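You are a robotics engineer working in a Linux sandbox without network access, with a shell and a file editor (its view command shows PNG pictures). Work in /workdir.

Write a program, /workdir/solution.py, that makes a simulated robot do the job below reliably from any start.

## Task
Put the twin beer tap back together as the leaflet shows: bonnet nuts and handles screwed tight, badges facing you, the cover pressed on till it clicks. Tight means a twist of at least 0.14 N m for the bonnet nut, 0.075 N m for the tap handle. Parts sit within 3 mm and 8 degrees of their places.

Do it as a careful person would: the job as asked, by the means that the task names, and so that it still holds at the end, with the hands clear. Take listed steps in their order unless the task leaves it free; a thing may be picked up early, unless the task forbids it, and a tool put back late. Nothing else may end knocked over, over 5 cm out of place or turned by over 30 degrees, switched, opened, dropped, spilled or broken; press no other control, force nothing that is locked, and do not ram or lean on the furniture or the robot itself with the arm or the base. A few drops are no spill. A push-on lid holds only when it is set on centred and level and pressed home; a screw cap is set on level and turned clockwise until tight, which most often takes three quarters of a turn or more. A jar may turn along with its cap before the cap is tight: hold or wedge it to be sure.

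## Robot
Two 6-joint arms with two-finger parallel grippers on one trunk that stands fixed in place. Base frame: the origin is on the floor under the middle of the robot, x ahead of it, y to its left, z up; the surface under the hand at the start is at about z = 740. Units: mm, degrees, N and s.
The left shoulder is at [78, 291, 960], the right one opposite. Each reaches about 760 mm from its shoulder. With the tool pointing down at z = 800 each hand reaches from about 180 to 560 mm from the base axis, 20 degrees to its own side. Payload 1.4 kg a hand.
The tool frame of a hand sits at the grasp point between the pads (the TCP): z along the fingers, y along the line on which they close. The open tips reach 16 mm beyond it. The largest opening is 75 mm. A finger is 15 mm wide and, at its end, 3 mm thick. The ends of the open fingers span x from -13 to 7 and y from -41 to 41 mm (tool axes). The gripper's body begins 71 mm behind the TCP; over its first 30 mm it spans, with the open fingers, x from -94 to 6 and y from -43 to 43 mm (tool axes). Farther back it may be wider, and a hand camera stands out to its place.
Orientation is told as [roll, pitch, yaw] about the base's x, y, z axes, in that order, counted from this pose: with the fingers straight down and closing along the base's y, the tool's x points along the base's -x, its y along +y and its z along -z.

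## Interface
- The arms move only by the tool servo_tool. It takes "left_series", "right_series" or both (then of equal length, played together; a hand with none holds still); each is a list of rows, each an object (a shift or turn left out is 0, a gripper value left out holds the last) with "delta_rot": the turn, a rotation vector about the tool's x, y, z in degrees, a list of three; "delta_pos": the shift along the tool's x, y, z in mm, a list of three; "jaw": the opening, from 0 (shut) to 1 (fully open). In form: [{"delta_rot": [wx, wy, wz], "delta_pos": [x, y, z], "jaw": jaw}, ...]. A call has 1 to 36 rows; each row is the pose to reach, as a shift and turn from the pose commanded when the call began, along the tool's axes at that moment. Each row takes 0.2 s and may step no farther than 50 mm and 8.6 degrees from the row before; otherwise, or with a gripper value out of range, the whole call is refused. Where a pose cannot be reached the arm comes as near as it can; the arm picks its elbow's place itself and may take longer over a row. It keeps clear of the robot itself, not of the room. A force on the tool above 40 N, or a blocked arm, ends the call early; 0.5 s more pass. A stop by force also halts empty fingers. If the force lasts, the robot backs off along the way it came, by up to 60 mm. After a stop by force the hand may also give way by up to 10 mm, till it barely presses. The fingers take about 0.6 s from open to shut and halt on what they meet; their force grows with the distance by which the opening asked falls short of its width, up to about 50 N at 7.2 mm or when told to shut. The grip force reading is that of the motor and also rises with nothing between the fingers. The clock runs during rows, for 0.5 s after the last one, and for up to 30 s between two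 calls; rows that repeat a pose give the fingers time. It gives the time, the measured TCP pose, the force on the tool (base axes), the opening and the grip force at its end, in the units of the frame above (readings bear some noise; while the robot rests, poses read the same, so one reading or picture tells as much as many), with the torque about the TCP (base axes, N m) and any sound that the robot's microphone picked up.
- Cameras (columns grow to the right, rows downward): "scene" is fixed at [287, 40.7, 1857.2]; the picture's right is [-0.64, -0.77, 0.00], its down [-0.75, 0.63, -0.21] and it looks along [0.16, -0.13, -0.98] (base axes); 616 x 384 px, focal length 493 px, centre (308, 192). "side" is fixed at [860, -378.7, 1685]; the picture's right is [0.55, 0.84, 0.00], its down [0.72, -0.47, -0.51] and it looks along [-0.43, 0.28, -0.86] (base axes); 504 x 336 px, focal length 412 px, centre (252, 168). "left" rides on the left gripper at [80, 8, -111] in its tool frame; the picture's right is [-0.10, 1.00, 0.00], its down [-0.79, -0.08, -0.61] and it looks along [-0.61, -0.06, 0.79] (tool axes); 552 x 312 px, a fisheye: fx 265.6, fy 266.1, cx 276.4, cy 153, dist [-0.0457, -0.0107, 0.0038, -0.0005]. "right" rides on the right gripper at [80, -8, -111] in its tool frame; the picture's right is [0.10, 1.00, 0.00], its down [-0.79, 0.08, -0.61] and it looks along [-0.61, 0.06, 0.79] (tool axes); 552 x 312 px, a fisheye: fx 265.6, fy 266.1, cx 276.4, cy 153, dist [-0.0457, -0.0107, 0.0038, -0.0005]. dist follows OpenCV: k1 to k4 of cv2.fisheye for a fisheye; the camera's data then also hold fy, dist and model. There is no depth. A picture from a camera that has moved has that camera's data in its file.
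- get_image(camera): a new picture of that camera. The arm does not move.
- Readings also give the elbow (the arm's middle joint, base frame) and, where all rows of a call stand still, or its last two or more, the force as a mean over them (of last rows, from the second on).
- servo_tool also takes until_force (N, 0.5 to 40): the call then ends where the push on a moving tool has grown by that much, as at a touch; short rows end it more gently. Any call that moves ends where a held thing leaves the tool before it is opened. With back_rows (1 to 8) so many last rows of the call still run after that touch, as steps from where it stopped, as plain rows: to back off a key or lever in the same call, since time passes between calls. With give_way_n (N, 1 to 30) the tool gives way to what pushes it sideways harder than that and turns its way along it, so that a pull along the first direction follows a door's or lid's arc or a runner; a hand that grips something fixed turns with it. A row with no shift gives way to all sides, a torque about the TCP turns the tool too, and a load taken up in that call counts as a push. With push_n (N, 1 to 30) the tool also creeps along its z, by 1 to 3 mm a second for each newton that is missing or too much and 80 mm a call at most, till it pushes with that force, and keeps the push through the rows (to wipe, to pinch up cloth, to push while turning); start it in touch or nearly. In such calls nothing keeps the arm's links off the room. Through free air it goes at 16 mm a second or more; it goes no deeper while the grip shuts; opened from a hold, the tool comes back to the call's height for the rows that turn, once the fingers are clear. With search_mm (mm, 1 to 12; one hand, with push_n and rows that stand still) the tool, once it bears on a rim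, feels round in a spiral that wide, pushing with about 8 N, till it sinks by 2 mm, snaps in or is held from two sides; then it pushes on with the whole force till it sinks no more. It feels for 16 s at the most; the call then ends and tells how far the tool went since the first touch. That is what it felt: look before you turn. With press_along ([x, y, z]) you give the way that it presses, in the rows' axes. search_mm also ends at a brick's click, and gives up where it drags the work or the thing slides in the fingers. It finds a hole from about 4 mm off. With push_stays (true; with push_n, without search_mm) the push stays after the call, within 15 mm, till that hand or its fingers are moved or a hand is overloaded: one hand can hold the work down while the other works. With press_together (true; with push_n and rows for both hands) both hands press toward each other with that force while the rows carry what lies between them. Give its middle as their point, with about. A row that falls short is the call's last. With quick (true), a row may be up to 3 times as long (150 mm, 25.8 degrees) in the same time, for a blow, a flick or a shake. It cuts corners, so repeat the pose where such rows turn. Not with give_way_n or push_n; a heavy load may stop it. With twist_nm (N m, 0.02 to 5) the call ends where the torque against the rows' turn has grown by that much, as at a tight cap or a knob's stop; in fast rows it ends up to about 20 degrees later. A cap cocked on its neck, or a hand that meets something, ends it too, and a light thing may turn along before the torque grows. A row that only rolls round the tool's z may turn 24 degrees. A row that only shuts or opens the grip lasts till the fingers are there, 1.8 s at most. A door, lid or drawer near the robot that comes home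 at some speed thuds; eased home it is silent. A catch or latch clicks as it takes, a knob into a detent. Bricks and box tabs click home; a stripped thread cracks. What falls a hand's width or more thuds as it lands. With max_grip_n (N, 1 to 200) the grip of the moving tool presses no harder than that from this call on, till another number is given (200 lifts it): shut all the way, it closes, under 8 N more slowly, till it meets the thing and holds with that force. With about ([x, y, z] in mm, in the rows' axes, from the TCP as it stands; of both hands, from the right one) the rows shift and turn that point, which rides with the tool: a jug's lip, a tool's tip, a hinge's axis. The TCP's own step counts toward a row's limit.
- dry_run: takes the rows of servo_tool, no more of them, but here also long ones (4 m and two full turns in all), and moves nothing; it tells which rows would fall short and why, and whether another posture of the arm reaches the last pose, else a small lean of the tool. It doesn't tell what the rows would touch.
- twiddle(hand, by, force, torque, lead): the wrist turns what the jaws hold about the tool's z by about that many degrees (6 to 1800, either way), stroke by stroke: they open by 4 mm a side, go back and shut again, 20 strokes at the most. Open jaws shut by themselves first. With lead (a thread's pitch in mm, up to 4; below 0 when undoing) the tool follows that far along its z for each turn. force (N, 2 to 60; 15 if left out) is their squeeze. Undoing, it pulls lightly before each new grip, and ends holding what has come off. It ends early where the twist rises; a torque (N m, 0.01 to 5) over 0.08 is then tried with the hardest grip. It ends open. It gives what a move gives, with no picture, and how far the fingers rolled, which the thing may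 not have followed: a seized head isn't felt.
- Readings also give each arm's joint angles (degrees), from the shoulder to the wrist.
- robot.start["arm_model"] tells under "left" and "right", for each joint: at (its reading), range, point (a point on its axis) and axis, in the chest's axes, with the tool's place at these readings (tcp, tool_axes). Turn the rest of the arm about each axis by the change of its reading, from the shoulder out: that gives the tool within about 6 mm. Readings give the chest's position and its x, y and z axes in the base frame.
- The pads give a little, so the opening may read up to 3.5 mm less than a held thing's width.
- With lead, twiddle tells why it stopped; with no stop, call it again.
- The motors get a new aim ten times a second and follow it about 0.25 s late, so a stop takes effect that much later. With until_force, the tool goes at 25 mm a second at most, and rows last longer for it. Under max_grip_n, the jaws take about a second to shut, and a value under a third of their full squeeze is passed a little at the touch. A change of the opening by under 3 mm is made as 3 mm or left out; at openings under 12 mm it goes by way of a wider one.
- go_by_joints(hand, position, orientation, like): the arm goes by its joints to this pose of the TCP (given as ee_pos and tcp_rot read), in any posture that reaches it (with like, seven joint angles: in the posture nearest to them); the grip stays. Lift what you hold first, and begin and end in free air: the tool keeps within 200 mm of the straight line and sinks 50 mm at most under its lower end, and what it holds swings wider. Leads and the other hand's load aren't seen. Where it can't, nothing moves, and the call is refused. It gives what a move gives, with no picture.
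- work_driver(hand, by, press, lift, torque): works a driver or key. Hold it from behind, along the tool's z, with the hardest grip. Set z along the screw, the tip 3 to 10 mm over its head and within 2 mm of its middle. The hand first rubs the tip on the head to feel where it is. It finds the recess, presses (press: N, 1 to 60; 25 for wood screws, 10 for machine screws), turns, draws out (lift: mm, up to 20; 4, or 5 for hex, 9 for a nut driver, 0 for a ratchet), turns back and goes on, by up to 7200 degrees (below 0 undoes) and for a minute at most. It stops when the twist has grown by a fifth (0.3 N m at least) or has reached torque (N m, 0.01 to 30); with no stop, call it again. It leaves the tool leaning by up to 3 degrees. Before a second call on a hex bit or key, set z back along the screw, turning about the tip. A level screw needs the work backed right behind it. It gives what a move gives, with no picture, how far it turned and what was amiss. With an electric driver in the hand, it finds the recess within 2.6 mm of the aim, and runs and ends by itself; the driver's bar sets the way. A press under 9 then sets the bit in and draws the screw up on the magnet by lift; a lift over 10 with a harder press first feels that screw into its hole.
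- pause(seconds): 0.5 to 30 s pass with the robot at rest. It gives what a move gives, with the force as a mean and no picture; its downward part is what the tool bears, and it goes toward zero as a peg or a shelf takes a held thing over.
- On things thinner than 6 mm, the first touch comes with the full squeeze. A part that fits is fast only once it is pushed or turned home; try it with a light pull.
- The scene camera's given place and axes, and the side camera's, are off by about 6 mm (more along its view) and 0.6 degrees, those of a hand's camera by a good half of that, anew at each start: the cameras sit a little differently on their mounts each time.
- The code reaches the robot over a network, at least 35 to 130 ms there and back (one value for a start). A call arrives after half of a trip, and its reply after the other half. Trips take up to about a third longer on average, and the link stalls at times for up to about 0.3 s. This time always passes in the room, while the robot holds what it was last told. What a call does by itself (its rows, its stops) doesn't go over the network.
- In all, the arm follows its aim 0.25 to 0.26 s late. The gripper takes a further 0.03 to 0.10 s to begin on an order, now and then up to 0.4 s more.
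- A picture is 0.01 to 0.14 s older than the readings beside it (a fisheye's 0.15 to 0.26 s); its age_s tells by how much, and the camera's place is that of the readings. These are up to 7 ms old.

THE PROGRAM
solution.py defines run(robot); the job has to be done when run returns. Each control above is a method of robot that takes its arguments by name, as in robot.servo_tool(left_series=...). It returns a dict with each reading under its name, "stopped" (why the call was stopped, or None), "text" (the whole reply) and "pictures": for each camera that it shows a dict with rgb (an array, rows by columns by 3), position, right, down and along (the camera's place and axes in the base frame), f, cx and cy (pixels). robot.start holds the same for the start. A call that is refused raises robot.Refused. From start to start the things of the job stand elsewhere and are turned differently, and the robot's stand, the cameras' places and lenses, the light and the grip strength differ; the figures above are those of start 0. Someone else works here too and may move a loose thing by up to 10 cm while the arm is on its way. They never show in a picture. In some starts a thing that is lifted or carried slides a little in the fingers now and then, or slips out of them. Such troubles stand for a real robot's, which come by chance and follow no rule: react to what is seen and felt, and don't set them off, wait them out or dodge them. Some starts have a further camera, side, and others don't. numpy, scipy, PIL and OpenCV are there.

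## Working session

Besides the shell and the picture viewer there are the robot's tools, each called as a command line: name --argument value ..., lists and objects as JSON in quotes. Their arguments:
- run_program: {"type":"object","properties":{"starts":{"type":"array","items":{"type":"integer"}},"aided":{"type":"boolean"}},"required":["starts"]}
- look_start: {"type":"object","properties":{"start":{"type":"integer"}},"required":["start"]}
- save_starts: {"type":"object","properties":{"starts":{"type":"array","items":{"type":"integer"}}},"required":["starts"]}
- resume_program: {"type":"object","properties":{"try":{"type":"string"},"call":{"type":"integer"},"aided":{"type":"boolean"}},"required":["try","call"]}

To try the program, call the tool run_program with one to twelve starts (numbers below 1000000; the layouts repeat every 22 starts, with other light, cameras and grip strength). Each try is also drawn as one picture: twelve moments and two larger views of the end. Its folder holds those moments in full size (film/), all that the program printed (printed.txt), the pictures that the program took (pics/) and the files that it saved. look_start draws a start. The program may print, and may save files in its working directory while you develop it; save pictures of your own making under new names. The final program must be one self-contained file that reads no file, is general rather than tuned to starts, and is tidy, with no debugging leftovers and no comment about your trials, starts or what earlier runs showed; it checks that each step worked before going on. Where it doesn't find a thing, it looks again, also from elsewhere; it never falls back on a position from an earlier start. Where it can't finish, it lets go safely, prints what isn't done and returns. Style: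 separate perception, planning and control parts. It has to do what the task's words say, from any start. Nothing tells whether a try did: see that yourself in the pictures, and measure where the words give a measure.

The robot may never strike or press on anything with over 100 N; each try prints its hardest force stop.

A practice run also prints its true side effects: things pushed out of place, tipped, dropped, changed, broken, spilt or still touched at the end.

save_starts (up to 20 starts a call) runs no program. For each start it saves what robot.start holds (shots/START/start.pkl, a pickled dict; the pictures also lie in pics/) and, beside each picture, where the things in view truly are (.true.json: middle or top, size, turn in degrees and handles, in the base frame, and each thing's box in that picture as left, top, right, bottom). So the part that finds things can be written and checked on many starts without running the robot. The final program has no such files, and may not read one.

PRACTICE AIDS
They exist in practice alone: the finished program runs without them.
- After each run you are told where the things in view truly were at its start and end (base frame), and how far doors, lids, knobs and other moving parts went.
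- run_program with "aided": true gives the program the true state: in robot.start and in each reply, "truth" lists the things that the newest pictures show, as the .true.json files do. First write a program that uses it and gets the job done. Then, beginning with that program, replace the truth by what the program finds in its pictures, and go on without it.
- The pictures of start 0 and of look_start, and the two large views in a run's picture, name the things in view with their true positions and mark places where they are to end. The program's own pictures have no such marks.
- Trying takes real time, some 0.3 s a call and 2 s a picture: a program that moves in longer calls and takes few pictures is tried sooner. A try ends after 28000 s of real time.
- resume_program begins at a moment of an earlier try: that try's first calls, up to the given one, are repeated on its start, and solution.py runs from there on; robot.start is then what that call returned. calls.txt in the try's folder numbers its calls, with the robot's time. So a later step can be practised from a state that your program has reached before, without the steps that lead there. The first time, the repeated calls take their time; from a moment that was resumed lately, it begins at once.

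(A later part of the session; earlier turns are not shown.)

```bash
cd /workdir; cat src/q_cell.py src/r_carry.py
```

```text
# ----------------------------------------------------------------------------
# Control: both arms in their surroundings, and looking round
# ----------------------------------------------------------------------------

class Cell:
    """The two arms and what is known of the things round them."""

    def __init__(self, robot):
        self.robot, self.survey = robot, Survey()
        self.arms = {side: Arm(robot, side, self.survey) for side in SIDES}
        self.fixed_cameras = [name for name in robot.start.get("pictures", ["scene"]) if name not in SIDES]
        self.usable, self.pictures, self.parts = [], [], []

    def clutter(self, without=None):
        """The solids of the parts that are not on the tap."""
        return [solid for part in self.parts if part is not without and part.match > 0.55 for solid in part.solids()]

    def other(self, arm):
        return self.arms["left" if arm.side == "right" else "right"]

    def room(self, arm, without=None):
        return Room(self.survey.solids() + self.clutter(without), self.other(arm).body())

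    def park(self, arm):
        goal = inverse(Pose((240, 290 * sign_of(arm.side), 1010), TOOL_DOWN), arm.side)
        if joint_way(arm.joints, goal) > 40:
            arm.travel(goal, self.room(arm))

    def picture(self, camera):
        """A new picture in which the robot's own parts are marked as hiding what lies behind them."""
        if camera in SIDES:
            picture = self.arms[camera].picture()
        else:
            picture = Picture(camera, self.robot.get_image(camera=camera)["pictures"][camera])
            self.survey.place(picture)
        for side in SIDES:
            if side != camera:
                picture.cover_balls(self.arms[side].body())
        return picture

    def view(self, arm, target, turn, lean, distance, blockers=None):
        """Brings a hand's camera to bear on a point and takes a picture; None if the hand cannot go there."""
        yaw = heading(target - shoulder(arm.side)) + turn
        tool = view_pose(self.survey.mounts[arm.side], target, yaw, lean, distance)
        joints = self.survey.joints_for(arm.side, tool)
        if joint_room(joints) < 3 or blockers and blockers.hide([target + 3 * UP], tool(self.survey.mounts[arm.side].p))[0]:
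            return None
        room = self.room(arm)
        if room.gap(arm.balls(joints)) < 20:
            return None
        try:
            arm.travel(joints, room)
        except NoWay:
            return None
        return self.picture(arm.side)

    def find_tap(self):
        survey = self.survey
        for arm in self.arms.values():
            self.park(arm)
        self.pictures = [self.picture(camera) for camera in self.fixed_cameras + list(SIDES)]
        fixed = self.pictures[:-2]
        if not (survey.find_tap(fixed[:1]) or survey.find_tap(self.pictures)):
            raise Trouble("the tap is not in sight")
        for picture in fixed:
            survey.align([picture])
            survey.improve(picture)
        survey.find_others(self.pictures)
        self.stock_boards()

    def stock_boards(self):
        self.parts = [Part(kind, self.survey.pose(side + " board") @ racked(kind, side))
                      for side in SIDES for kind in (LEVER, BADGE) if side + " board" in self.survey.known]

    def calibrate(self, arm):
        """Learns how this arm's readings err, by looking at its fingers and at the tap from several places."""
        survey, tap = self.survey, self.survey.pose("tap")
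        shots = []
        for opening in (24, 75):
            arm.grip(opening)
            shots.append((arm.picture(), arm.width))
        survey.mounts[arm.side], fit = find_mount(shots, survey.mounts[arm.side])
        dbg("mount", arm.side, survey.mounts[arm.side].p, fit)  # DBG
        body, board = tap((-40, 0, 60)), tap((-90, 270 * sign_of(arm.side), 0))
        pictures = []
        for target, turn, lean, distance in ((board, 0, 10, 330), (body, 0, 20, 330), (body, 30, 30, 300), (body, -30, 35, 280),
                                             (body, 0, 45, 260), (body, 0, 10, 260), (board, 0, 35, 250)):
            views = (self.view(arm, target, turn, lean, distance + extra) for extra in (0, 60, 120, 180))
            pictures += itertools.islice(filter(None, views), 1)
        if len(pictures) >= 3 and survey.align(pictures[:4]) > 0.5:
            self.usable.append(arm)
            for picture in pictures:
                survey.improve(picture)
            self.pictures += pictures
        self.park(arm)

    def look_round(self):
        """Finds the tap, calibrates the arms that can reach it, and then finds the boards exactly."""
        survey = self.survey
        self.find_tap()
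        for arm in self.arms.values():
            if norm((survey.pose("tap")((NECK_X, 0, 0)) - shoulder(arm.side))[:2]) < 740:
                self.calibrate(arm)
        if not self.usable:
            raise Trouble("neither hand's camera could be matched with the tap")
        blind = [side for side in SIDES if self.arms[side] not in self.usable]
        self.pictures = [picture for picture in self.pictures if picture.name not in blind]
        for picture in self.pictures:
            survey.place(picture)
        survey.find_others(self.pictures[::2])
        for picture in self.pictures:
            survey.improve(picture, survey.known)
        for picture in self.pictures:
            survey.place(picture)
        self.stock_boards()
        self.take_stock(self.pictures, LOOSE_KINDS)

    def sights(self, pictures):
        hulls = [hull for part in self.parts if part.kind not in LOOSE_KINDS for hull in part.hulls()]
        return [Sight(picture, self.survey, hulls) for picture in pictures]

    def take_stock(self, pictures, kinds, limit=10):
        """Adds the likely places of parts of these kinds to the list."""
        for found in find_parts(self.sights(pictures), self.survey, kinds, limit):
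            if not any(part.kind is found.kind and overlap(part, found) for part in self.parts):
                self.parts.append(found)
        dbg("stock", [(p.kind.name[:4], *p.middle.astype(int).tolist(), round(float(p.match), 2)) for p in self.parts])  # DBG

    def close_views(self, part):
        """Pictures of a part from two sides, taken by the nearest hand."""
        arm = min(self.usable, key=lambda arm: norm(part.middle - shoulder(arm.side)))
        self.park(self.other(arm))
        others = [other for other in self.parts if other.match > 0.7 and not overlap(other, part)]
        blockers, pictures = Solids(self.survey.solids() + [solid for other in others for solid in other.solids()]), []
        for turns in ((-20, -40, 0, -60), (25, 45, 10, 65)):
            for distance, lean, turn in itertools.product((220, 290, 380), (20, 30, 10, 40, 50, 0), turns):
                picture = self.view(arm, part.middle, turn, lean, distance, blockers)
                if picture:
                    self.survey.improve(picture, self.survey.known, self.clutter())
                    pictures.append(picture)
                    break
        return pictures

    def inspect(self, guess):
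        """Looks closely at a guess; gives the part as it truly lies, or None, and the pictures."""
        pictures = self.close_views(guess)
        if guess.kind not in LOOSE_KINDS:
            return guess, pictures
        guess.match = 0.0
        if not pictures:
            return None, pictures
        sights = self.sights(pictures)
        part = measure_part(guess.kind, guess.middle, sights, self.survey)
        dbg("inspect", part.kind.name, part.middle, part.tilt, part.match)  # DBG
        if part.match < 0.62:
            return None, pictures
        for k, other in enumerate(self.parts):
            near = norm(other.middle - part.middle) < 70 + other.kind.height / 2
            if near and other.kind in LOOSE_KINDS and other.match > 0.45:
                self.parts[k] = other = measure_part(other.kind, other.middle, sights, self.survey)
                if overlap(other, part) and other.kind is not part.kind and other.match > part.match + 0.03:
                    return None, pictures
        self.parts = [other for other in self.parts if other is not guess and not overlap(other, part)] + [part]
        return part, pictures

    def search(self, kind, places):
        """Looks for parts of one kind anew, with the fixed cameras and with the hands' cameras turned on these places."""
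        pictures = []
        for place in places:
            arm = min(self.usable, key=lambda arm: norm(place - shoulder(arm.side)))
            self.park(self.other(arm))
            for turn in (-25, 25):
                views = (self.view(arm, place, turn, lean, distance) for distance in (300, 370, 450) for lean in (10, 20, 0, 35))
                pictures += itertools.islice(filter(None, views), 1)
        for arm in self.arms.values():
            self.park(arm)
        pictures += [self.picture(camera) for camera in self.fixed_cameras]
        for picture in pictures:
            self.survey.improve(picture, self.survey.known, self.clutter())
        self.take_stock(pictures, [kind])

    def find(self, kind, side, wanted, lost_at=None):
        """A part for the seat on this side, of which `wanted` are still loose, with close pictures of it."""
        tap = self.survey.pose("tap")
        rounds = [[], [tap((-170, y, 0)) for y in (250, 0, -250)], [tap((60, y, 0)) for y in (330, 110, -110, -330)],
                  [tap((x, y, 0)) for x in (-280, -40) for y in (450, 150, -150, -450)]]
        if lost_at is not None:
            rounds[0] = [lost_at * [1, 1, 0] + TABLE * UP]
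        for number, places in enumerate(rounds):
            if places:
                if number % 3 == 0:
                    self.parts = [part for part in self.parts if part.match > 0]
                self.search(kind, places)
            for _ in range(4):
                guesses = sorted((part for part in self.parts if part.kind is kind and part.match > 0.4),
                                 key=lambda part: -part.match)
                guesses = [guess for guess in guesses[:wanted] if guess.match > guesses[0].match - 0.25]
                if guesses:
                    part, pictures = self.inspect(max(guesses, key=lambda guess: tap.inv(guess.middle)[1] * sign_of(side)))
                    if part:
                        return part, pictures
        raise Hopeless("no %s could be found" % kind.name)


# ----------------------------------------------------------------------------
# Control: taking a part, carrying it and setting it in place
# ----------------------------------------------------------------------------

class Carry:
    """One part on its way, from the grasp to the release. Heights are those of its foot over its place."""

    FEELING = [(0, 0), (0, 0), (1.2, 0), (-1.2, 0), (0, 1), (0, -1), (2.4, 0), (-2.4, 0), (1.2, 1), (-1.2, -1),
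               (1.2, -1), (-1.2, 1), (3.6, 0), (-3.6, 0)]

    def __init__(self, cell, part, pick, place):
        self.cell, self.survey, self.arm = cell, cell.survey, cell.arms[pick.side]
        self.part, self.kind, self.pick, self.place = part, part.kind, pick, place
        self.target = self.survey.pose("tap").inv @ place.tool @ place.grasp.pose.inv
        self.lever, self.follow = None, 0.0

    @property
    def pose(self):
        return self.survey.pose("part")

    @property
    def holding(self):
        return self.survey.holder is not None and self.arm.width > self.pick.grasp.width - 4.5

    def look(self, fresh=False):
        """Takes a picture and fits the part and the fixed things to it; tells how well the part fitted."""
        survey, picture, clutter = self.survey, self.cell.picture(self.arm.side), self.cell.clutter(self.part)
        if not survey.holder:
            fits = survey.improve(picture, survey.known + ["part"], clutter)
        elif self.holding:
            fits = {"part": survey.check_hold(picture, fresh), **survey.improve(picture, survey.known, clutter)}
        else:
            raise Trouble("the %s slipped out of the fingers" % self.kind.name)
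        snap(picture, self.survey, fits, self.kind)  # DBG
        rep(self)  # DBG
        return fits.get("part", 0.0)

    def approach(self, pictures):
        """Brings the open fingers round the part, checking on the way that it is still there."""
        arm, survey, pick, part = self.arm, self.survey, self.pick, self.part
        frame = pick.tool @ pick.grasp.pose.inv
        if part.kind not in LOOSE_KINDS:
            survey.follow(part.kind.shape, frame, [2, 2, 0.5, 2, 2, 2])
        else:
            survey.follow(part.kind.shape, frame, [3, 3, 0.4, 1, 1, 6] if part.still else [3, 3, 2, 5, 5, 5])
        for picture in pictures:
            survey.improve(picture, ["part"], self.cell.clutter(part))
        self.cell.park(self.cell.other(arm))
        arm.travel(arm.joints_for(pick.tool.shifted(pick.way)), self.cell.room(arm), pick.opening)
        for share in (1.0, 0.4):
            arm.move((self.pose @ pick.grasp.pose).shifted(share * pick.way), within=3)
            if self.look() < 0.4:
                raise Trouble("the %s is no longer where it was" % part.kind.name)
        tool = self.pose @ pick.grasp.pose
        arm.move(tool.shifted(0.1 * pick.way), within=1.0)
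        arm.glide(tool, step=3)
        return tool

    def take(self, pictures):
        arm, survey, grasp, kind = self.arm, self.survey, self.pick.grasp, self.kind
        tool = self.approach(pictures)
        arm.grip(0)
        dbg("gripped", arm.width, grasp.width)  # DBG
        if not -3.0 < arm.width - grasp.width < 2.5:
            arm.grip(self.pick.opening)
            arm.glide(tool.shifted(self.pick.way))
            raise Trouble("the fingers missed the %s" % kind.name)
        self.cell.parts.remove(self.part)
        survey.hand_over(arm.side)
        survey.loosen("part", [2, 3, 2, 5, 5, 5] if kind is BADGE else [0.5, 3, 0.5, 3, 1, 3])
        survey.observe(lambda x: nudged_pose(survey.part_pose, survey.state("part", x))(grasp.centred)[:, 1],
                       [0.3] * len(grasp.centred))
        heights = np.linspace(0, kind.height, 5)
        arm.load = placed(np.array([(0, 0, z, kind.radius + 1) for z in heights]), survey.held)
        arm.glide(tool.shifted(self.pick.way))
        self.look(fresh=True)

    def tool_for(self, pose):
        """The pose of the tool that gives the held part this one."""
        held = self.survey.held
        if self.kind not in LOOSE_KINDS:
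            return pose @ held.inv
        R = swing(self.place.tool.R @ held.axis, pose.axis) @ self.place.tool.R
        return Pose(pose.p - R @ held.p, R)

    @property
    def seat(self):
        return self.survey.pose("tap") @ self.target

    @property
    def height(self):
        return self.pose.p[2] - self.seat.p[2]

    def station(self, height, ahead=0.0, tilt=0.0, across=0.0):
        """The part's pose near its place; `ahead` is away from the hand's camera, and a tilt lowers the near edge."""
        onward = unit((self.place.tool.axis - self.place.tool.R[:, 0]) * [1, 1, 0])
        sideways = cross(UP, onward)
        shift = height * UP + ahead * onward + across * sideways
        if self.follow:
            shift[:2] += self.follow * (self.survey.pose(self.lever)((0, 0, LEVER.height)) - self.seat.p)[:2]
        return self.seat.shifted(shift).turned(rotation(-tilt * sideways))

    def bring(self):
        self.arm.travel(self.arm.joints_for(self.tool_for(self.station(self.place.way[2]))), self.cell.room(self.arm))
        self.look()

    def hover(self, *station, within=1.2):
        """Holds the part at a station in free air, looking until the pictures agree."""
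        for _ in range(3):
            self.arm.move(self.tool_for(self.station(*station)))
            self.look()
            if norm((self.pose.p - self.station(*station).p) * [1, 1, 0.4]) < within:
                break

    def stroke(self, keys):
        """Runs through (rows, pose of the part, downward push) in one go, and looks where the part has got to."""
        aims = [self.arm.aim]
        for rows, pose, push in keys:
            start, goal = aims[-1], self.arm.aim_for(self.tool_for(pose), -push * UP, pose.p)
            aims += [start.toward(goal, (k + 1) / rows) for k in range(rows)]
        self.arm.send(aims[1:])
        self.survey.strained(self.arm.side, 2)
        self.look()

    def drag_in(self, edge, tilt, lead, across, sway=3.0):
        """Sets the part down tilted and a little too far, and drags it back, swaying, till its low edge is caught."""
        self.hover(edge + 5, lead, tilt, across, within=2.0)
        keys = [(4, self.station(edge - 3, lead, tilt, across), 0.0)]
        for k, share in enumerate(np.minimum(np.arange(1, 9) / 6, 1)):
            keys.append((2, self.station(edge - 3 - share, lead - (lead + 2.5) * share, tilt, sway * (-1) ** k), 3 * share))
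        for k, share in enumerate(np.linspace(1, 0, 7)):
            keys.append((2, self.station(edge - 4, -2.5 * share, tilt * max(0, 1.2 * share - 0.2), sway * share * (-1) ** k), 3.0))
        self.stroke(keys)

    def work_down(self, height, sway=2.0, rows=24, ahead=0.0, across=0.0):
        """Lowers the part to this height while circling, so that it finds its way past edges."""
        start, keys = self.height, []
        for k in range(1, rows + 1):
            x, y, _ = circle(6)[k % 6] * sway * min(1.0, (rows - k) / 6)
            keys.append((1, self.station(start + (height - start) * min(1.0, 1.5 * k / rows), ahead + x, 0, across + y), 0.0))
        self.stroke(keys)

    def pass_edge(self, edge):
        """Gets the part's foot past an edge at this height, feeling for the way in ever farther from the likely place."""
        tilt = ENTRY_TILTS.get(self.kind)
        for ahead, across in self.FEELING:
            dbg("TRY edge", self.kind.name, ahead, across)  # DBG
            if tilt:
                self.drag_in(edge, tilt, 2.5 + ahead, across)
            else:
                self.hover(edge + 3, ahead, 0, across, within=1.0)
                self.work_down(edge - 5, 1.5, 18, ahead, across)
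            if edge - 2.3 < self.height < edge - 0.8 or tilt and edge > 8 and self.height > edge - 2.3:
                self.work_down(max(edge - 7, -1), 1.5, 18)
            if self.height < edge - 2.3:
                return
            self.arm.glide(self.tool_for(self.station(edge + 8, ahead, 0, across)), step=3)
            self.survey.strained(self.arm.side, 1)
        raise Trouble("the %s does not go into its place" % self.kind.name)

    def lower(self, height, slack):
        """Works the part down till it is within `slack` of this height, or will go no farther."""
        for deeper, sway in ((1, 2), (4, 3), (7, 3), (7, 4)):
            dbg("TRY lower", self.kind.name, height, deeper)  # DBG
            self.work_down(height - deeper, sway)
            if self.height < height + slack:
                break

    def insert(self, side):
        """Sets the part on its seat, or on the start of its thread."""
        kind, survey = self.kind, self.survey
        edge = ENTRY_HEIGHTS[kind] - SEAT_HEIGHTS[kind]
        if kind in (FRICTION_RING, NUT, HANDLE):
            self.lever, self.follow = side + " lever", 0.5 if kind is NUT else 1.0
        if kind is NUT:
            self.hover(edge - kind.height + 7)
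            self.lower(edge - kind.height - 4, 3.0)
            self.follow = 0.0
            self.hover(THREAD_LENGTH + 6)
            self.lower(THREAD_LENGTH - 2, 3.0)
        else:
            self.pass_edge(edge)
            self.follow = 0.0
            if kind not in (COVER, SEAT_RING):
                self.lower({HANDLE: THREAD_LENGTH, FRICTION_RING: 2.0}.get(kind, 0.0), 2.5)

    def set_down(self):
        """Lowers the part on to the table."""
        self.hover(6.0, within=2.5)
        self.arm.glide(self.tool_for(self.station(0.5)), step=3)

    def release(self):
        """Opens the fingers and draws the hand away."""
        arm, tool = self.arm, self.arm.pose
        self.survey.hand_over(None)
        arm.grip(self.place.opening)
        arm.load = np.zeros((0, 4))
        upright_handle = self.kind is HANDLE and self.pose.axis[2] > 0.7
        arm.glide(tool.shifted(-50 * tool.axis if upright_handle else self.place.way))
        self.survey.strained(arm.side, 1)
        self.survey.loosen("part", [1, 1, 1.5, 3, 3, 3])
```

```bash
cd /workdir; cat src/s_fasten.py src/t_job.py src/z_run.py dev/dbg.py dev/build.sh
```

```text
# ----------------------------------------------------------------------------
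# Control: pressing and screwing
# ----------------------------------------------------------------------------

class Fastening:
    """A hand that comes from above to a part which already sits on the tap."""

    def __init__(self, cell, kind, side):
        self.cell, self.survey, self.kind, self.side = cell, cell.survey, kind, side
        self.arm = self.R = self.pinch = self.grip_height = self.sweep = None

    @property
    def seat(self):
        return self.survey.pose("tap") @ seat_of(self.kind, self.side)

    def tool(self, height, turn=0.0):
        """The tool's pose at a part that is this high over its seat."""
        return Pose(self.seat((0, 0, self.grip_height + height)), rz(turn) @ self.R) @ Pose(-self.pinch)

    def look(self):
        picture = self.cell.picture(self.arm.side)
        fits = self.survey.improve(picture, self.survey.known + ["part"], self.cell.clutter())
        snap(picture, self.survey, fits, self.kind)  # DBG
        rep(self)  # DBG
        return fits.get("part", 0.0)

    def come(self, grip_height, pinch, opening, sweeps):
        """Chooses the hand, its pose and the width of its strokes, and brings it to just above the part."""
        cell, survey = self.cell, self.survey
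        self.grip_height, self.pinch = grip_height, pinch
        room, place = Room(survey.solids() + cell.clutter()), self.seat((0, 0, grip_height))
        options = [(cost + 0.4 * rank, tool, arm, sweep) for rank, sweep in enumerate(sweeps) for arm in cell.usable
                   for cost, tool in [Reach(survey, arm.side, room).from_above(place, pinch, opening, sweep)]]
        cost, tool, self.arm, self.sweep = min(options, key=first)
        dbg("from above", cost, self.arm.side, self.sweep, tool and angle(tool.axis, -UP))  # DBG
        if cost == np.inf:
            raise Hopeless("no hand can come to the %s from above" % self.kind.name)
        self.R = tool.R
        cell.park(cell.other(self.arm))
        room = Room(room.solids.list + self.kind.shape.at(survey.pose("part")), cell.other(self.arm).body())
        self.arm.travel(self.arm.joints_for(self.tool(45, self.sweep / 2)), room, opening)
        for height in (40, 15):
            self.arm.move(self.tool(height, self.sweep / 2))
            fit = self.look()
        if fit < 0.4:
            raise Astray("the %s is not on its place" % self.kind.name)

    def press(self):
        """Presses on the part with shut fingertips till it clicks."""
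        self.come(self.kind.height, np.array([1.0, 0.0, FINGER_TIP]), 0, [0])
        arm = self.arm
        for spot in (np.zeros(3), *(9 * circle(3))):
            arm.move(self.tool(7).shifted(spot), within=1.2)
            arm.glide(self.tool(0).shifted(spot), step=2)
            top, clicked = self.seat((0, 0, self.grip_height)) + spot, False
            for force in (4, 8, 12, 16, 20, 24, 28, 32):
                aim = arm.aim_for(self.tool(0).shifted(spot), -force * UP, top)
                stopped = arm.send([arm.aim.toward(aim, share) for share in (0.4, 0.8, 1.0)])
                clicked = arm.heard("snap") or arm.heard("click")
                if clicked or stopped:
                    break
            arm.glide(self.tool(0).shifted(spot), step=6)
            arm.glide(self.tool(20).shifted(spot))
            self.survey.strained(arm.side, 1)
            if clicked:
                return
        raise Trouble("the %s did not click" % self.kind.name)

    def arc(self, start, end, height, sink=0.0):
        shares = np.linspace(0, 1, math.ceil(abs(end - start) / 7) + 1)
        return [self.arm.aim_for(self.tool(height - sink * share, start + share * (end - start))) for share in shares]

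    @property
    def turn(self):
        """How far the tool stands turned from the middle of its stroke."""
        return turn_of(self.arm.pose.R @ self.R.T)[2]

    def screw(self):
        """Turns the part clockwise, stroke by stroke, till it resists with well over the twist that is asked."""
        grip_height, width, force = (21, 33.0, 30) if self.kind is NUT else (70, 22.5, 20)
        opening = width + 12
        self.come(grip_height, DEEP_PINCH, opening, (120, 90, 60, 36))
        arm, half = self.arm, self.sweep / 2
        turned, running, tight = 0.0, [], False
        arm.move(self.tool(THREAD_LENGTH, half), within=1.5)
        while not tight and turned < 2200:
            height = max(0.0, THREAD_LENGTH - THREAD_PITCH * turned / 360)
            arm.grip(0, force)
            if abs(arm.width - width) > 3:
                break
            stopped = arm.send(self.arc(half, -half, height, 1.5), twist_nm=0.2)
            turned += half - self.turn
            usual = np.median(running) if len(running) > 2 else 0.08
            running.append(arm.torque[2])
            dbg("STROKE", turned, arm.torque[2], arm.width, bool(stopped))  # DBG
            if stopped or arm.torque[2] > usual + 0.12:
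                tight = self.resists(height, opening, force, usual + 0.15)
            self.go_back(half, height, opening)
            if len(running) % 3 == 0:
                self.survey.loosen("part", [0.3, 0.3, 1.5, 1, 1, 1])
                self.look()
        arm.glide(self.tool(45, half))
        if not tight:
            raise Trouble("the %s did not come tight" % self.kind.name)
        return turned

    def go_back(self, end, height, opening):
        start = self.turn
        self.arm.grip(opening)
        self.arm.send(self.arc(start, end, height))

    def resists(self, height, opening, force, torque):
        """Takes a new grip and turns in short steps; tells whether the part held against this torque."""
        arm, half = self.arm, self.sweep / 2
        self.go_back(half, height, opening)
        arm.grip(0, force)
        felt = []
        for start in half - 9.0 * np.arange(4):
            arm.send(self.arc(start, start - 9, height))
            felt.append(arm.torque[2])
        dbg("RESISTS", np.array(felt), torque)  # DBG
        return max(felt) > torque


# ----------------------------------------------------------------------------
# The job
# ----------------------------------------------------------------------------

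STEPS = [(COVER, "left")] + [(kind, side) for kind in (SEAT_RING, LEVER, FRICTION_RING, NUT, HANDLE, BADGE) for side in SIDES]


class Job:
    """Works through the leaflet's steps."""

    TOO_HIGH = {COVER: 4.0, SEAT_RING: 3.0, LEVER: 3.0, FRICTION_RING: 5.0, NUT: 8.0, HANDLE: 9.0, BADGE: 3.0}

    def __init__(self, cell):
        self.cell, self.survey = cell, cell.survey
        self.steps, self.carry, self.lost_at, self.askew = list(STEPS), None, None, None

    def choose_route(self, part, side, may_rest):
        """The Holds for the part's next move, and whether that move ends on its seat."""
        cell = self.cell
        routes = Routes(self.survey, [arm.side for arm in cell.usable], Room(self.survey.solids() + cell.clutter(part)), part)
        direct = routes.to_seat(side)
        dbg("direct", direct[0], direct[1] and (direct[1].side, angle(direct[1].tool.axis, -UP), angle(direct[2].tool.axis, -UP)))  # DBG
        if part.kind in LOOSE_KINDS and direct[0] > (3.0 if may_rest else 99.0):
            cost, pick, place = routes.to_table(side)
            dbg("to table", cost)  # DBG
            if cost < np.inf:
                return pick, place, False
        if direct[0] == np.inf:
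            raise Trouble("no hand can take the %s from where it lies" % part.kind.name)
        return direct[1], direct[2], True

    def move_part(self, kind, side, may_rest):
        """Moves a part on to its seat, or else to a better spot on the table; tells whether it is on its seat."""
        wanted = sum(other is kind for other, _ in self.steps)
        part, pictures = (self.askew, []) if self.askew else self.cell.find(kind, side, wanted, self.lost_at)
        self.lost_at = self.askew = None
        pick, place, seated = self.choose_route(part, side, may_rest)
        self.carry = carry = Carry(self.cell, part, pick, place)
        carry.take(pictures)
        carry.bring()
        if seated:
            carry.insert(side)
        else:
            carry.set_down()
        carry.release()
        if not seated:
            self.cell.parts.append(Part(kind, carry.pose))
        return seated

    def check_seat(self, kind, side):
        """Makes sure that the part which was just let go sits on its seat, or on the start of its thread."""
        cell, survey, carry = self.cell, self.survey, self.carry
        if kind in (FRICTION_RING, NUT, HANDLE):
            survey.loosen(side + " lever", [3, 0.5])
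        fit = carry.look()
        if fit < 0.5:
            pictures = cell.close_views(Part(kind, carry.pose))
            fit = max([fit] + [survey.improve(picture, ["part"], cell.clutter()).get("part", 0.0) for picture in pictures])
        if fit < 0.45:
            raise Astray("the %s is not on its place" % kind.name)
        if carry.height > self.TOO_HIGH[kind] or angle(carry.pose.axis, UP) > (15 if kind is LEVER else 9):
            self.askew = Part(kind, carry.pose)
            cell.parts.append(self.askew)
            raise Astray("the %s sits askew" % kind.name)

    def let_go(self):
        """After a mishap: sets down what is still held, frees the hands, and notes where to look for the part."""
        carry, cell = self.carry, self.cell
        if carry:
            self.lost_at = self.lay_down(carry) if carry.holding else carry.pose.p
            if carry.part in cell.parts and carry.kind in LOOSE_KINDS:
                cell.parts.remove(carry.part)
        self.carry = None
        self.survey.hand_over(None)
        for arm in cell.arms.values():
            arm.back_off()

    def lay_down(self, carry):
        """Takes the held part to a free spot on the table, turned as it is; gives that spot."""
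        arm, room = carry.arm, self.cell.room(carry.arm)
        arm.glide(arm.pose.shifted(UP * max(0.0, carry.place.way[2] - carry.height)))
        for spot in free_spots(self.survey, room, carry.kind, arm.side):
            R = leaning(heading(spot - shoulder(arm.side)), min(angle(arm.pose.axis, -UP), 40))
            lowest = (np.concatenate(carry.kind.shape.hulls) @ (R @ self.survey.held.R).T + R @ self.survey.held.p)[:, 2].min()
            tool = Pose(spot + UP * max(2 - lowest, 22), R)
            try:
                arm.travel(arm.joints_for(tool.shifted(50 * UP)), room)
            except Trouble:
                continue
            arm.glide(tool, step=6)
            return spot
        return carry.pose.p

    def fit(self, kind, side):
        """Does one step of the leaflet, trying again after mishaps."""
        rests, seated = 0, False
        for tries_left in range(9, -1, -1):
            try:
                if not seated:
                    if not self.move_part(kind, side, rests < 1):
                        rests += 1
                        continue
                    self.check_seat(kind, side)
                    seated, self.carry = True, None
                if kind is COVER:
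                    Fastening(self.cell, kind, side).press()
                elif kind in (NUT, HANDLE):
                    Fastening(self.cell, kind, side).screw()
                self.survey.mount(kind, side)
                return
            except Trouble as trouble:
                dbg("TROUBLE", kind.name, side, trouble)  # DBG
                self.let_go()
                if seated and isinstance(trouble, Astray):
                    seated, self.lost_at = False, self.survey.pose("part").p
                if isinstance(trouble, Hopeless) or not tries_left:
                    raise
        raise Trouble("the %s could not be brought to its place" % kind.name)

    def work(self):
        while self.steps:
            dbg("STEP", self.steps[0][0].name, self.steps[0][1])  # DBG
            self.fit(*self.steps[0])
            del self.steps[0]
            checkpoint(self, len(self.steps))  # DBG


def run(robot):
    robot = Counted(robot)  # DBG
    cell = Cell(robot)
    job = Job(cell)
    try:
        cell.look_round()
        checkpoint(job, len(job.steps))  # DBG
        job.work()
    except (Trouble, robot.Refused) as trouble:
        print("Stopped: %s." % trouble)
        print("Not done: %s." % ", ".join(kind.name if kind is COVER else "%s %s" % (side, kind.name) for kind, side in job.steps))
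    for arm in cell.arms.values():
        try:
            cell.park(arm)
        except (Trouble, robot.Refused) as trouble:
            print("The %s hand could not be parked: %s." % (arm.side, trouble))


# ---- development only ----
import pickle, time, os
_LOG = []
def dbg(*a):
    if not _LOG: _LOG.append(open('log.txt', 'a'))
    print(*[np.round(v, 2).tolist() if isinstance(v, np.ndarray) else round(v, 2) if isinstance(v, float) else v for v in a], file=_LOG[0], flush=True)
TRACE = []
def words(reply):
    return ' / '.join(l for l in reply['text'].split('\n') if l.strip() and not l.startswith(('left_', 'right_', 'time', 'chest', 'left joints allow', 'right joints allow')))
def trace(arm, aims, opening, options):
    TRACE.append((arm.side, aims[-1].p, aims[-1].R, arm.joints, arm.reply[arm.side + '_joint angles'], arm.force, arm.torque, len(aims)))
    dbg('  send', arm.side[0], len(aims), 'to', arm.pose.p.round(1), 'err', (arm.reading.p - aims[-1].p).round(1), turn_of(arm.reading.R @ aims[-1].R.T).round(1), 'F', arm.force, 'T', arm.torque, 'w', arm.width, arm.reply[arm.side + '_finger_force'], options or '', words(arm.reply))
def pack(p):
    return dict(name=p.name, png=cv2.imencode('.png', p.rgb)[1], data=p.data, camera=(p.camera.p, p.camera.R), joints=p.joints, free=np.packbits(p.free > .5), tool=p.tool and (p.tool.p, p.tool.R), width=getattr(p, 'width', None))
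def unpack(d):
    p = Picture(d['name'], dict(d['data'], rgb=cv2.imdecode(d['png'], 1))); p.camera = Pose(*d['camera']); p.joints = d['joints']
    p.free = np.unpackbits(d['free'])[:p.free.size].reshape(p.free.shape).astype(np.float32); p.tool = d['tool'] and Pose(*d['tool']); p.width = d['width']; return p
def pack_survey(S):
    return dict(x=S.x.copy(), covariance=S.covariance.copy(), mounts={s: (m.p, m.R) for s, m in S.mounts.items()}, known=list(S.known), furniture=S.furniture, leaflet=S.leaflet, joints=dict(S.joints))
def unpack_survey(d, S=None):
    S = S or Survey(); n = len(d['x']); S.x[:n] = d['x']; S.covariance[:n, :n] = d['covariance']; S.mounts = {s: Pose(*m) for s, m in d['mounts'].items()}
    S.known, S.furniture = list(d['known']), d['furniture']; S.joints.update(d['joints']); S.leaflet = d.get('leaflet'); return S
SNAP = [0]; LAST = [{}]
def snap(picture, S, fits, kind):
    seen = picture.camera.inv @ S.pose('part'); pickle.dump(dict(no=SNAP[0] + 1, kind=kind.name, held=S.holder, seen=(seen.p, seen.R), pic=pack(picture), size=S.state('part size')[0]), open('snaps.pkl', 'ab'))
    k = 3; uv = picture.pixels(S.pose('part')((0, 0, 10))); x0, y0 = int(uv[0]) - 55, int(uv[1]) - 60
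    M = np.array([[k, 0, -x0 * k + 1], [0, k, -y0 * k + 1]], float)
    im = cv2.warpAffine((255 * (picture.rgb / 255) ** .75).astype(np.uint8), M, (330, 360), flags=cv2.INTER_CUBIC)
    for n, c in [('tap', (0, 255, 255)), ('part', (255, 0, 255))] + [(n, (255, 255, 0)) for n in S.known if 'lever' in n]:
        pts = S.pose(n)(S.shapes[n].edges(S.pose(n), picture.camera.p)[0])
        for a in picture.pixels(pts) @ M[:, :2].T + M[:, 2]:
            if abs(a).max() < 1e4: cv2.circle(im, tuple(np.round(a).astype(int)), 1 if n == 'part' else 0, c, -1)
    im = np.ascontiguousarray(im[::-1, ::-1]); SNAP[0] += 1
    cv2.putText(im, '%d %s' % (SNAP[0], {n[:1]: round(v, 2) for n, v in fits.items()}), (3, 13), 0, .4, (255, 255, 0), 1, cv2.LINE_AA)
    cv2.imwrite('s_%03d.png' % SNAP[0], im[..., ::-1]); LAST[0] = fits
class Counted:
    def __init__(s, robot, n=0): s._r, s.n, s.start, s.Refused = robot, n, robot.start, robot.Refused
    def __getattr__(s, name):
        def call(**k):
            s.n += 1; r = getattr(s._r, name)(**k)
            if r.get('truth'): s.truth = r['truth']
            return r
        return call
def all_kinds(): return {k.name: k for k in LOOSE_KINDS + (LEVER, BADGE)}
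def checkpoint(J, name):
    C = J.cell; S = C.survey
    d = dict(n=C.robot.n, survey=pack_survey(S), parts=[(p.kind.name, p.pose.p, p.pose.R, p.match) for p in C.parts], usable=[a.side for a in C.usable], fixed=C.fixed_cameras,
             steps=[(k.name, s) for k, s in J.steps], arms={s: (a.aim.p, a.aim.R, a.lag) for s, a in C.arms.items()})
    pickle.dump(d, open('cp_%s.pkl' % name, 'wb')); dbg('CHECKPOINT', name, 'call', d['n'], 'real %.0f cpu %.0f' % (time.time() - T0, time.process_time()))
T0 = time.time()
def restore(robot, path):
    d = pickle.load(open('/workdir/runs/' + path, 'rb')); C = Cell(Counted(robot, d['n'])); S = C.survey; K = all_kinds(); J = Job(C)
    C.parts = [Part(K[n], Pose(p, R), m) for n, p, R, m in d['parts']]; C.usable = [C.arms[s] for s in d['usable']]; C.fixed_cameras = d['fixed']
    J.steps = [(K[n], s) for n, s in d['steps']]
    for step in STEPS:
        if step not in J.steps: S.mount(*step)
    unpack_survey(d['survey'], S)
    for s, (p, R, lag) in d['arms'].items(): C.arms[s].aim, C.arms[s].lag = Pose(p, R), lag
    return J
TRUE_NAMES = {'cover': 'manifold cover', 'handle': 'tap handle'}
def true_of(C, kind, near):
    T = [t for t in getattr(C.robot, 'truth', []) if TRUE_NAMES.get(kind.name, kind.name) in t['name']]
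    return min(T, key=lambda t: norm(np.array(t['centre']) - near), default={'centre': None})
def rep(K):
    C = K.cell; S = C.survey; P = S.pose('part'); mid = P((0, 0, K.kind.height / 2)); t = true_of(C, K.kind, mid); off = S.pose('tap').R.T @ (P.p - K.seat.p)
    dbg('T', SNAP[0], K.kind.name[:6], 'H' if S.holder else '-', 'fit %.2f' % LAST[0].get('part', 0), 'off', off.round(1), 'tilt', round(angle(P.axis, UP)), 'F', K.arm.force.round(0).astype(int),
        *(('true', round(t['foot_top_z'][0] - K.seat.p[2], 1), 't%d' % t['tilt'], 'e-t', (mid - t['centre']).round(0).astype(int)) if t['centre'] else ()),
        *[('lev', S.state(n).round(0).astype(int).tolist(), true_of(C, LEVER, S.pose(n).p).get('tilt')) for n in S.known if 'lever' in n and norm(S.pose(n).p - K.seat.p) < 70])
#!/bin/bash
# usage: build.sh experiment.py  -> solution.py
cd /workdir; cat src/[a-y]_*.py dev/dbg.py ${1:-src/z_run.py} > solution.py; python -m py_compile solution.py && wc -l solution.py
```

```bash
cd /workdir; cat dev/log.sh dev/step.sh dev/show.py dev/t16.py; grep -n "TROUBLE\|SLID" runs/050_start*/log.txt | cut -c1-160
```

```text
#!/bin/bash
# log.sh [run prefix] [regex]: log without improve/send lines
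f=$(ls -d /workdir/runs/$1* | tail -1); grep -E "${2:-^[A-Z]|^direct|^to table|^from above|^gripped|^inspect}" $f/log.txt | cut -c1-${3:-170}
#!/bin/bash
# step.sh run 'handle left' [regex]
awk -v s="STEP $2" 'index($0,"STEP")==1{on=index($0,s)==1} on' $(ls -d /workdir/runs/$1* | tail -1)/log.txt | grep -E "${3:-^[A-Z]|^direct|^to table|^from above|^gripped|^inspect}" | grep -v ^CHECK | sed -E "s/^(T [0-9]+) [a-z ]{5,6} /\1 /; s/, /,/g; s/\('lev',/(/; s/0000[0-9]+//g" | cut -c1-${4:-150}
from lib import *
# show.py [run prefix|-] [first] [last] [cols]
a=sys.argv[1:]+['-','1','999','4'][len(sys.argv)-1:]
f=sorted(glob.glob('/workdir/runs/'+('' if a[0]=='-' else a[0])+'*'))[-1]
ims=[np.array(Image.open(n)) for n in sorted(glob.glob(f+'/s_*.png')) if (int(n[-7:-4]) in map(int,a[1].split(',')) if ',' in a[1] else int(a[1])<=int(n[-7:-4])<=int(a[2]))][-12:]
sheet(ims,min(int(a[3]),len(ims)),'/workdir/v/a.png')
from lib import *
# direct-plan feasibility on all saved starts from truth
VERB[0]=0
import pickle
def scene(s):
    S=Survey();S.covariance*=0;T=truth(s)
    f='/workdir/dev/taps2.pkl';taps=pickle.load(open(f,'rb')) if os.path.exists(f) else {}
    if s not in taps:
        S2=Survey();d=start(s);pics=[Picture(n,d['pictures'][n]) for n in d['pictures'] if n not in SIDES]
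        S2.find_tap(pics)
        for p in pics:S2.align([p]);S2.improve(p)
        S2.find_others(pics);taps=pickle.load(open(f,'rb')) if os.path.exists(f) else {};taps[s]=(S2.state('tap'),S2.furniture);pickle.dump(taps,open(f,'wb'))
    S.reset('tap',taps[s][0],[0]*3);S.furniture=taps[s][1];tap=S.pose('tap')
    for t in T:
        if t['name']=='parts board':S.reset(('left' if tap.inv(t['centre'])[1]>0 else 'right')+' board',[*t['centre'][:2],wrap(t['yaw']+90)],[0]*3)
    parts=[]
    for t in T:
        k=NAMES.get(t['name'])
        if k:
            ax=rz(np.random.uniform(0,360))@ry(t['tilt']%180)@UP;R=frames_along(ax[None])[0];parts.append(Part(k,Pose(np.array(t['centre'])-ax*k.height/2+[0,0,.3],R)))
    parts+=[Part(k,S.pose(sd+' board')@racked(k,sd)) for sd in SIDES for k in(LEVER,BADGE) if sd+' board' in S.known]
    return S,parts

ORDER=(COVER,SEAT_RING,LEVER,FRICTION_RING,NUT,HANDLE,BADGE)
if __name__=='__main__':
  for s in map(int,sys.argv[1:]):
    np.random.seed(s);S,parts=scene(s);t0=time.time();out=[];tap=S.pose('tap')
    for k in ORDER:
        for side in SIDES[:1 if k is COVER else 2]:
            mine=[p for p in parts if p.kind is k]
            if not mine:out.append(k.name[:4]+' none');continue
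            p=max(mine,key=lambda p:tap.inv(p.middle)[1]*sign_of(side));parts.remove(p)
            room=Room(S.solids()+[x for q in parts for x in q.solids()]);goal=Part(k,tap@seat_of(k,side));best=[];n=''
            for hand in SIDES:
                R=Reach(S,hand,room);a=R.holds(p,45,k in LOOSE_KINDS);b=R.holds(goal,ENTRY_HEIGHTS[k]-SEAT_HEIGHTS[k]+15);best.append(cheapest_pair(a,b));n+=' %d/%d'%(len(a),len(b))
            c,a,b=min(best,key=lambda v:v[0])
            out.append('%s %s'%(k.name[:2],'%.1f%s%d'%(c,a.side[0],angle(b.tool.axis,-UP)) if a else 'NO(%s t%d tap%s base%s)'%(n,p.tilt,tap.inv(p.middle).round().astype(int).tolist(),p.middle[:2].astype(int).tolist())))
            S.shapes['tap']=Shape(*S.shapes['tap'].pieces,Fixed(k.shape,seat_of(k,side)))
    print(s,'%.0fs'%(time.time()-t0),' '.join(out),flush=True)
runs/050_start13/log.txt:241:SLID
runs/050_start13/log.txt:585:SLID
runs/050_start13/log.txt:615:SLID
runs/050_start13/log.txt:880:SLID
runs/050_start13/log.txt:884:TROUBLE handle left the left hand was stopped on its way
runs/050_start13/log.txt:906:TROUBLE handle left no hand can take the handle from where it lies
runs/050_start13/log.txt:917:TROUBLE handle left no hand can take the handle from where it lies
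runs/050_start13/log.txt:928:TROUBLE handle left no hand can take the handle from where it lies
runs/050_start13/log.txt:938:TROUBLE handle left no hand can take the handle from where it lies
runs/050_start13/log.txt:949:TROUBLE handle left no hand can take the handle from where it lies
runs/050_start13/log.txt:960:TROUBLE handle left no hand can take the handle from where it lies
runs/050_start13/log.txt:971:TROUBLE handle left no hand can take the handle from where it lies
runs/050_start13/log.txt:982:TROUBLE handle left no hand can take the handle from where it lies
runs/050_start13/log.txt:993:TROUBLE handle left no hand can take the handle from where it lies
runs/050_start14/log.txt:663:SLID
runs/050_start2/log.txt:126:SLID
runs/050_start2/log.txt:873:TROUBLE bonnet nut right the right hand met something
runs/050_start2/log.txt:929:SLID
runs/050_start2/log.txt:946:SLID
runs/050_start2/log.txt:981:SLID
runs/050_start2/log.txt:1336:SLID
runs/050_start2/log.txt:1345:SLID
runs/050_start2/log.txt:1353:SLID
runs/050_start6/log.txt:210:TROUBLE seat ring right the seat ring is no longer where it was
runs/050_start6/log.txt:716:SLID
runs/050_start6/log.txt:850:TROUBLE bonnet nut right the right hand was stopped on its way
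runs/050_start6/log.txt:1239:TROUBLE handle right no hand can take the handle from where it lies
runs/050_start6/log.txt:1249:TROUBLE handle right no hand can take the handle from where it lies
runs/050_start6/log.txt:1259:TROUBLE handle right no hand can take the handle from where it lies
runs/050_start6/log.txt:1269:TROUBLE handle right no hand can take the handle from where it lies
runs/050_start6/log.txt:1279:TROUBLE handle right no hand can take the handle from where it lies
runs/050_start6/log.txt:1289:TROUBLE handle right no hand can take the handle from where it lies
runs/050_start6/log.txt:1299:TROUBLE handle right no hand can take the handle from where it lies
runs/050_start6/log.txt:1309:TROUBLE handle right no hand can take the handle from where it lies
runs/050_start6/log.txt:1319:TROUBLE handle right no hand can take the handle from where it lies
runs/050_start6/log.txt:1329:TROUBLE handle right no hand can take the handle from where it lies
runs/050_start9/log.txt:118:SLID
runs/050_start9/log.txt:133:SLID
runs/050_start9/log.txt:148:SLID
runs/050_start9/log.txt:163:SLID
```

```bash
cd /workdir; sed -n 866,890p runs/050_start13/log.txt | cut -c1-330; echo; sed -n 845,852p runs/050_start6/log.txt | cut -c1-400; echo; sed -n 866,876p runs/050_start2/log.txt | cut -c1-330
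```

```text
improve left doubt 2.6 ['tap', 'left board', 'left lever', 'right lever', 'part'] [[290.0, 459.0], [7.0, 10.0], [9.0, 15.0], [0.0, 0.0], [82.0, 123.0]]
T 95 handle - fit 0.67 off [107.4, 137.2, -132.1] tilt 79 F [-8, 4, 1] true -144.0 t77 e-t [-2, 1, -3] ('lev', [0, 1], 0)
  send l 4 to [596.6, 57.2, 778.1] err [0.8, 2.3, 0.0] [0.3, -0.2, 0.2] F [-1.7, 0.2, 1.7] T [0.03, 0.02, 0.05] w 30.5 0.1  
improve left doubt 1.3 ['tap', 'left board', 'right board', 'left lever', 'right lever', 'part'] [[231.0, 363.0], [21.0, 61.0], [6.0, 8.0], [0.0, 4.0], [0.0, 0.0], [92.0, 152.0]]
improve left doubt 1.2 ['tap', 'right board', 'right lever', 'part'] [[232.0, 364.0], [6.0, 8.0], [0.0, 0.0], [92.0, 152.0]]
T 96 handle - fit 0.60 off [107.2, 137.0, -131.9] tilt 79 F [-2, 0, 2] true -144.0 t77 e-t [-2, 0, -3] ('lev', [0, 1], 0)
  send l 3 to [596.0, 56.9, 765.2] err [0.2, 2.4, 0.5] [0.4, -0.1, 0.1] F [-0.4, -0.9, 0.3] T [0.03, 0.04, 0.05] w 30.5 0.0  
  send l 3 to [596.6, 56.5, 760.3] err [0.6, 2.0, 0.3] [0.4, -0.1, -0.0] F [-3.3, 0.9, 2.3] T [0.04, 0.02, -0.01] w 30.5 0.0  
  send l 2 to [596.5, 56.2, 760.2] err [0.5, 1.7, 0.2] [0.4, -0.1, -0.1] F [0.6, -0.3, 2.4] T [0.05, 0.12, -0.01] w 15.8 56.4 {'max_grip_n': 200} 
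gripped 15.8 17
  send l 5 to [596.9, 56.5, 801.3] err [0.8, 2.0, -4.0] [0.5, 0.0, -0.0] F [4.0, -2.4, -1.0] T [0.0, -0.09, -0.01] w 15.8 56.4  
improve left doubt 3.2 ['part'] [[78.0, 144.0]]
improve left doubt 14.9 ['part'] [[94.0, 137.0]]
slide? 77.93 143.67 94.18 136.99 [4.42, -0.14, -6.26, 0.63, 2.84, 0.61]
SLID
improve left doubt 1.4 ['tap', 'left board', 'right board', 'left lever', 'right lever'] [[280.0, 448.0], [22.0, 28.0], [1.0, 1.0], [9.0, 14.0], [0.0, 0.0]]
T 97 handle H fit 0.69 off [100.8, 140.8, -89.0] tilt 76 F [4, -2, -1] true -105.0 t77 e-t [-7, 5, 3] ('lev', [0, 1], 0)
  send l 29 to [647.5, -13.7, 930.7] err [158.2, 79.7, 18.2] [-115.3, 16.8, 75.4] F [-0.6, 0.5, -1.6] T [0.02, 0.02, 0.06] w 0.0 42.6  heard: thud / stopped in row 5 (left hand): the held thing left the tool; the commanded pose is now the measured one
TROUBLE handle left the left hand was stopped on its way
  send l 2 to [647.6, -13.3, 929.4] err [0.2, 0.3, -1.4] [0.1, 0.2, 0.1] F [3.4, -1.1, 0.2] T [0.03, 0.05, -0.01] w 12.0 0.0 {'max_grip_n': 200} 
  send l 3 to [648.3, -13.5, 958.0] err [0.5, -0.0, 3.2] [-0.3, -0.5, 0.0] F [-10.0, 4.5, -2.0] T [-0.04, -0.03, 0.01] w 12.0 0.1  
  send l 15 to [234.3, 288.4, 1013.0] err [-0.2, -0.8, 1.0] [-0.2, 0.0, -0.4] F [2.9, -0.6, 1.5] T [-0.05, -0.01, -0.02] w 12.0 0.1  
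  send r 12 to [472.8, -25.1, 892.6] err [-3.4, 0.9, 4.2] [0.4, -0.2, 1.3] F [-2.0, -2.2, 0.7] T [-0.07, 0.04, 0.02] w 45.0 0.1  
  send r 16 to [546.6, -158.5, 892.4] err [0.9, 3.7, 3.9] [0.5, -0.5, 0.7] F [0.6, 0.0, 0.9] T [-0.04, -0.03, -0.05] w 45.0 0.1  
  send r 13 to [239.2, -291.2, 1010.2] err [2.6, -2.5, -0.2] [1.0, -0.3, 1.3] F [2.4, 0.2, -1.3] T [0.01, -0.06, 0.04] w 45.0 0.0  

improve right doubt 7.1 ['part'] [[127.0, 191.0]]
slide? 125.43 191.39 126.59 191.2 [-3.02, 0.26, 2.31, 0.06, 0.84, -0.18]
improve right doubt 2.6 ['tap', 'left board', 'right board', 'left lever', 'right lever'] [[249.0, 406.0], [0.0, 0.0], [16.0, 25.0], [0.0, 0.0], [46.0, 102.0]]
T 93 bonnet H fit 0.66 off [192.4, -192.5, 39.6] tilt 90 F [1, 0, -3] true 21.0 t90 e-t [-3, -2, -2]
  send r 28 to [303.5, -61.4, 837.1] err [6.3, -36.3, 35.6] [-4.0, -3.2, -33.5] F [2.7, 1.3, 0.7] T [-0.01, -0.01, -0.06] w 0.0 41.1  stopped in row 21 (right hand): the held thing left the tool; the commanded pose is now the measured one
TROUBLE bonnet nut right the right hand was stopped on its way
  send r 2 to [303.4, -61.3, 837.1] err [-0.1, 0.1, 0.0] [-0.0, 0.1, -0.0] F [0.9, -0.8, -0.1] T [-0.01, 0.01, -0.02] w 12.0 0.1 {'max_grip_n': 200} 
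  send r 4 to [304.0, -59.1, 860.6] err [0.5, 2.1, -1.6] [-0.0, 0.0, 0.2] F [-0.3, -0.3, -0.8] T [0.01, -0.04, 0.01] w 12.0 0.1  

improve right doubt 7.3 ['part'] [[88.0, 209.0]]
slide? 79.58 210.28 87.97 208.92 [-2.53, 0.15, -4.06, -0.45, 0.86, 0.13]
improve right doubt 4.5 ['tap', 'left board', 'right board', 'left lever', 'right lever'] [[321.0, 509.0], [11.0, 15.0], [17.0, 25.0], [20.0, 32.0], [11.0, 25.0]]
T 99 bonnet H fit 0.38 off [-7.8, -0.0, 19.8] tilt 2 F [-3, -2, 0] true 13.0 t89 e-t [1, 1, 0] ('lev', [-1, -2], 9)
  send r 2 to [438.3, -86.3, 874.1] err [-7.2, -7.0, 0.5] [-1.3, 2.3, -0.2] F [-2.8, -1.3, 1.7] T [-0.08, 0.05, -0.02] w 34.9 54.3  
  send r 2 to [439.3, -86.9, 871.7] err [-13.5, -9.0, -0.6] [-2.0, 3.7, -0.5] F [-2.0, -1.5, 1.2] T [-0.03, 0.07, -0.01] w 34.8 54.2  
  send r 3 to [437.9, -85.2, 873.4] err [-1.4, -3.7, 0.7] [-0.6, 0.8, 0.2] F [-5.9, -3.4, -0.9] T [0.04, 0.02, 0.01] w 34.8 53.8  
TROUBLE bonnet nut right the right hand met something
  send r 7 to [443.2, -81.9, 937.3] err [4.9, -2.4, 0.7] [-0.1, -0.3, 0.0] F [-4.9, -4.0, -2.7] T [0.05, -0.05, 0.04] w 34.8 54.0  
  send r 11 to [271.4, 8.4, 821.9] err [1.4, -2.0, -0.6] [-0.3, 0.5, 0.3] F [4.1, 4.9, -1.8] T [-0.04, 0.02, 0.05] w 34.8 54.4  
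  send r 10 to [269.5, 9.1, 774.6] err [0.9, -3.0, 1.6] [-0.2, 0.3, 0.2] F [0.3, 0.0, 1.0] T [0.04, 0.0, -0.02] w 34.8 54.0  
```

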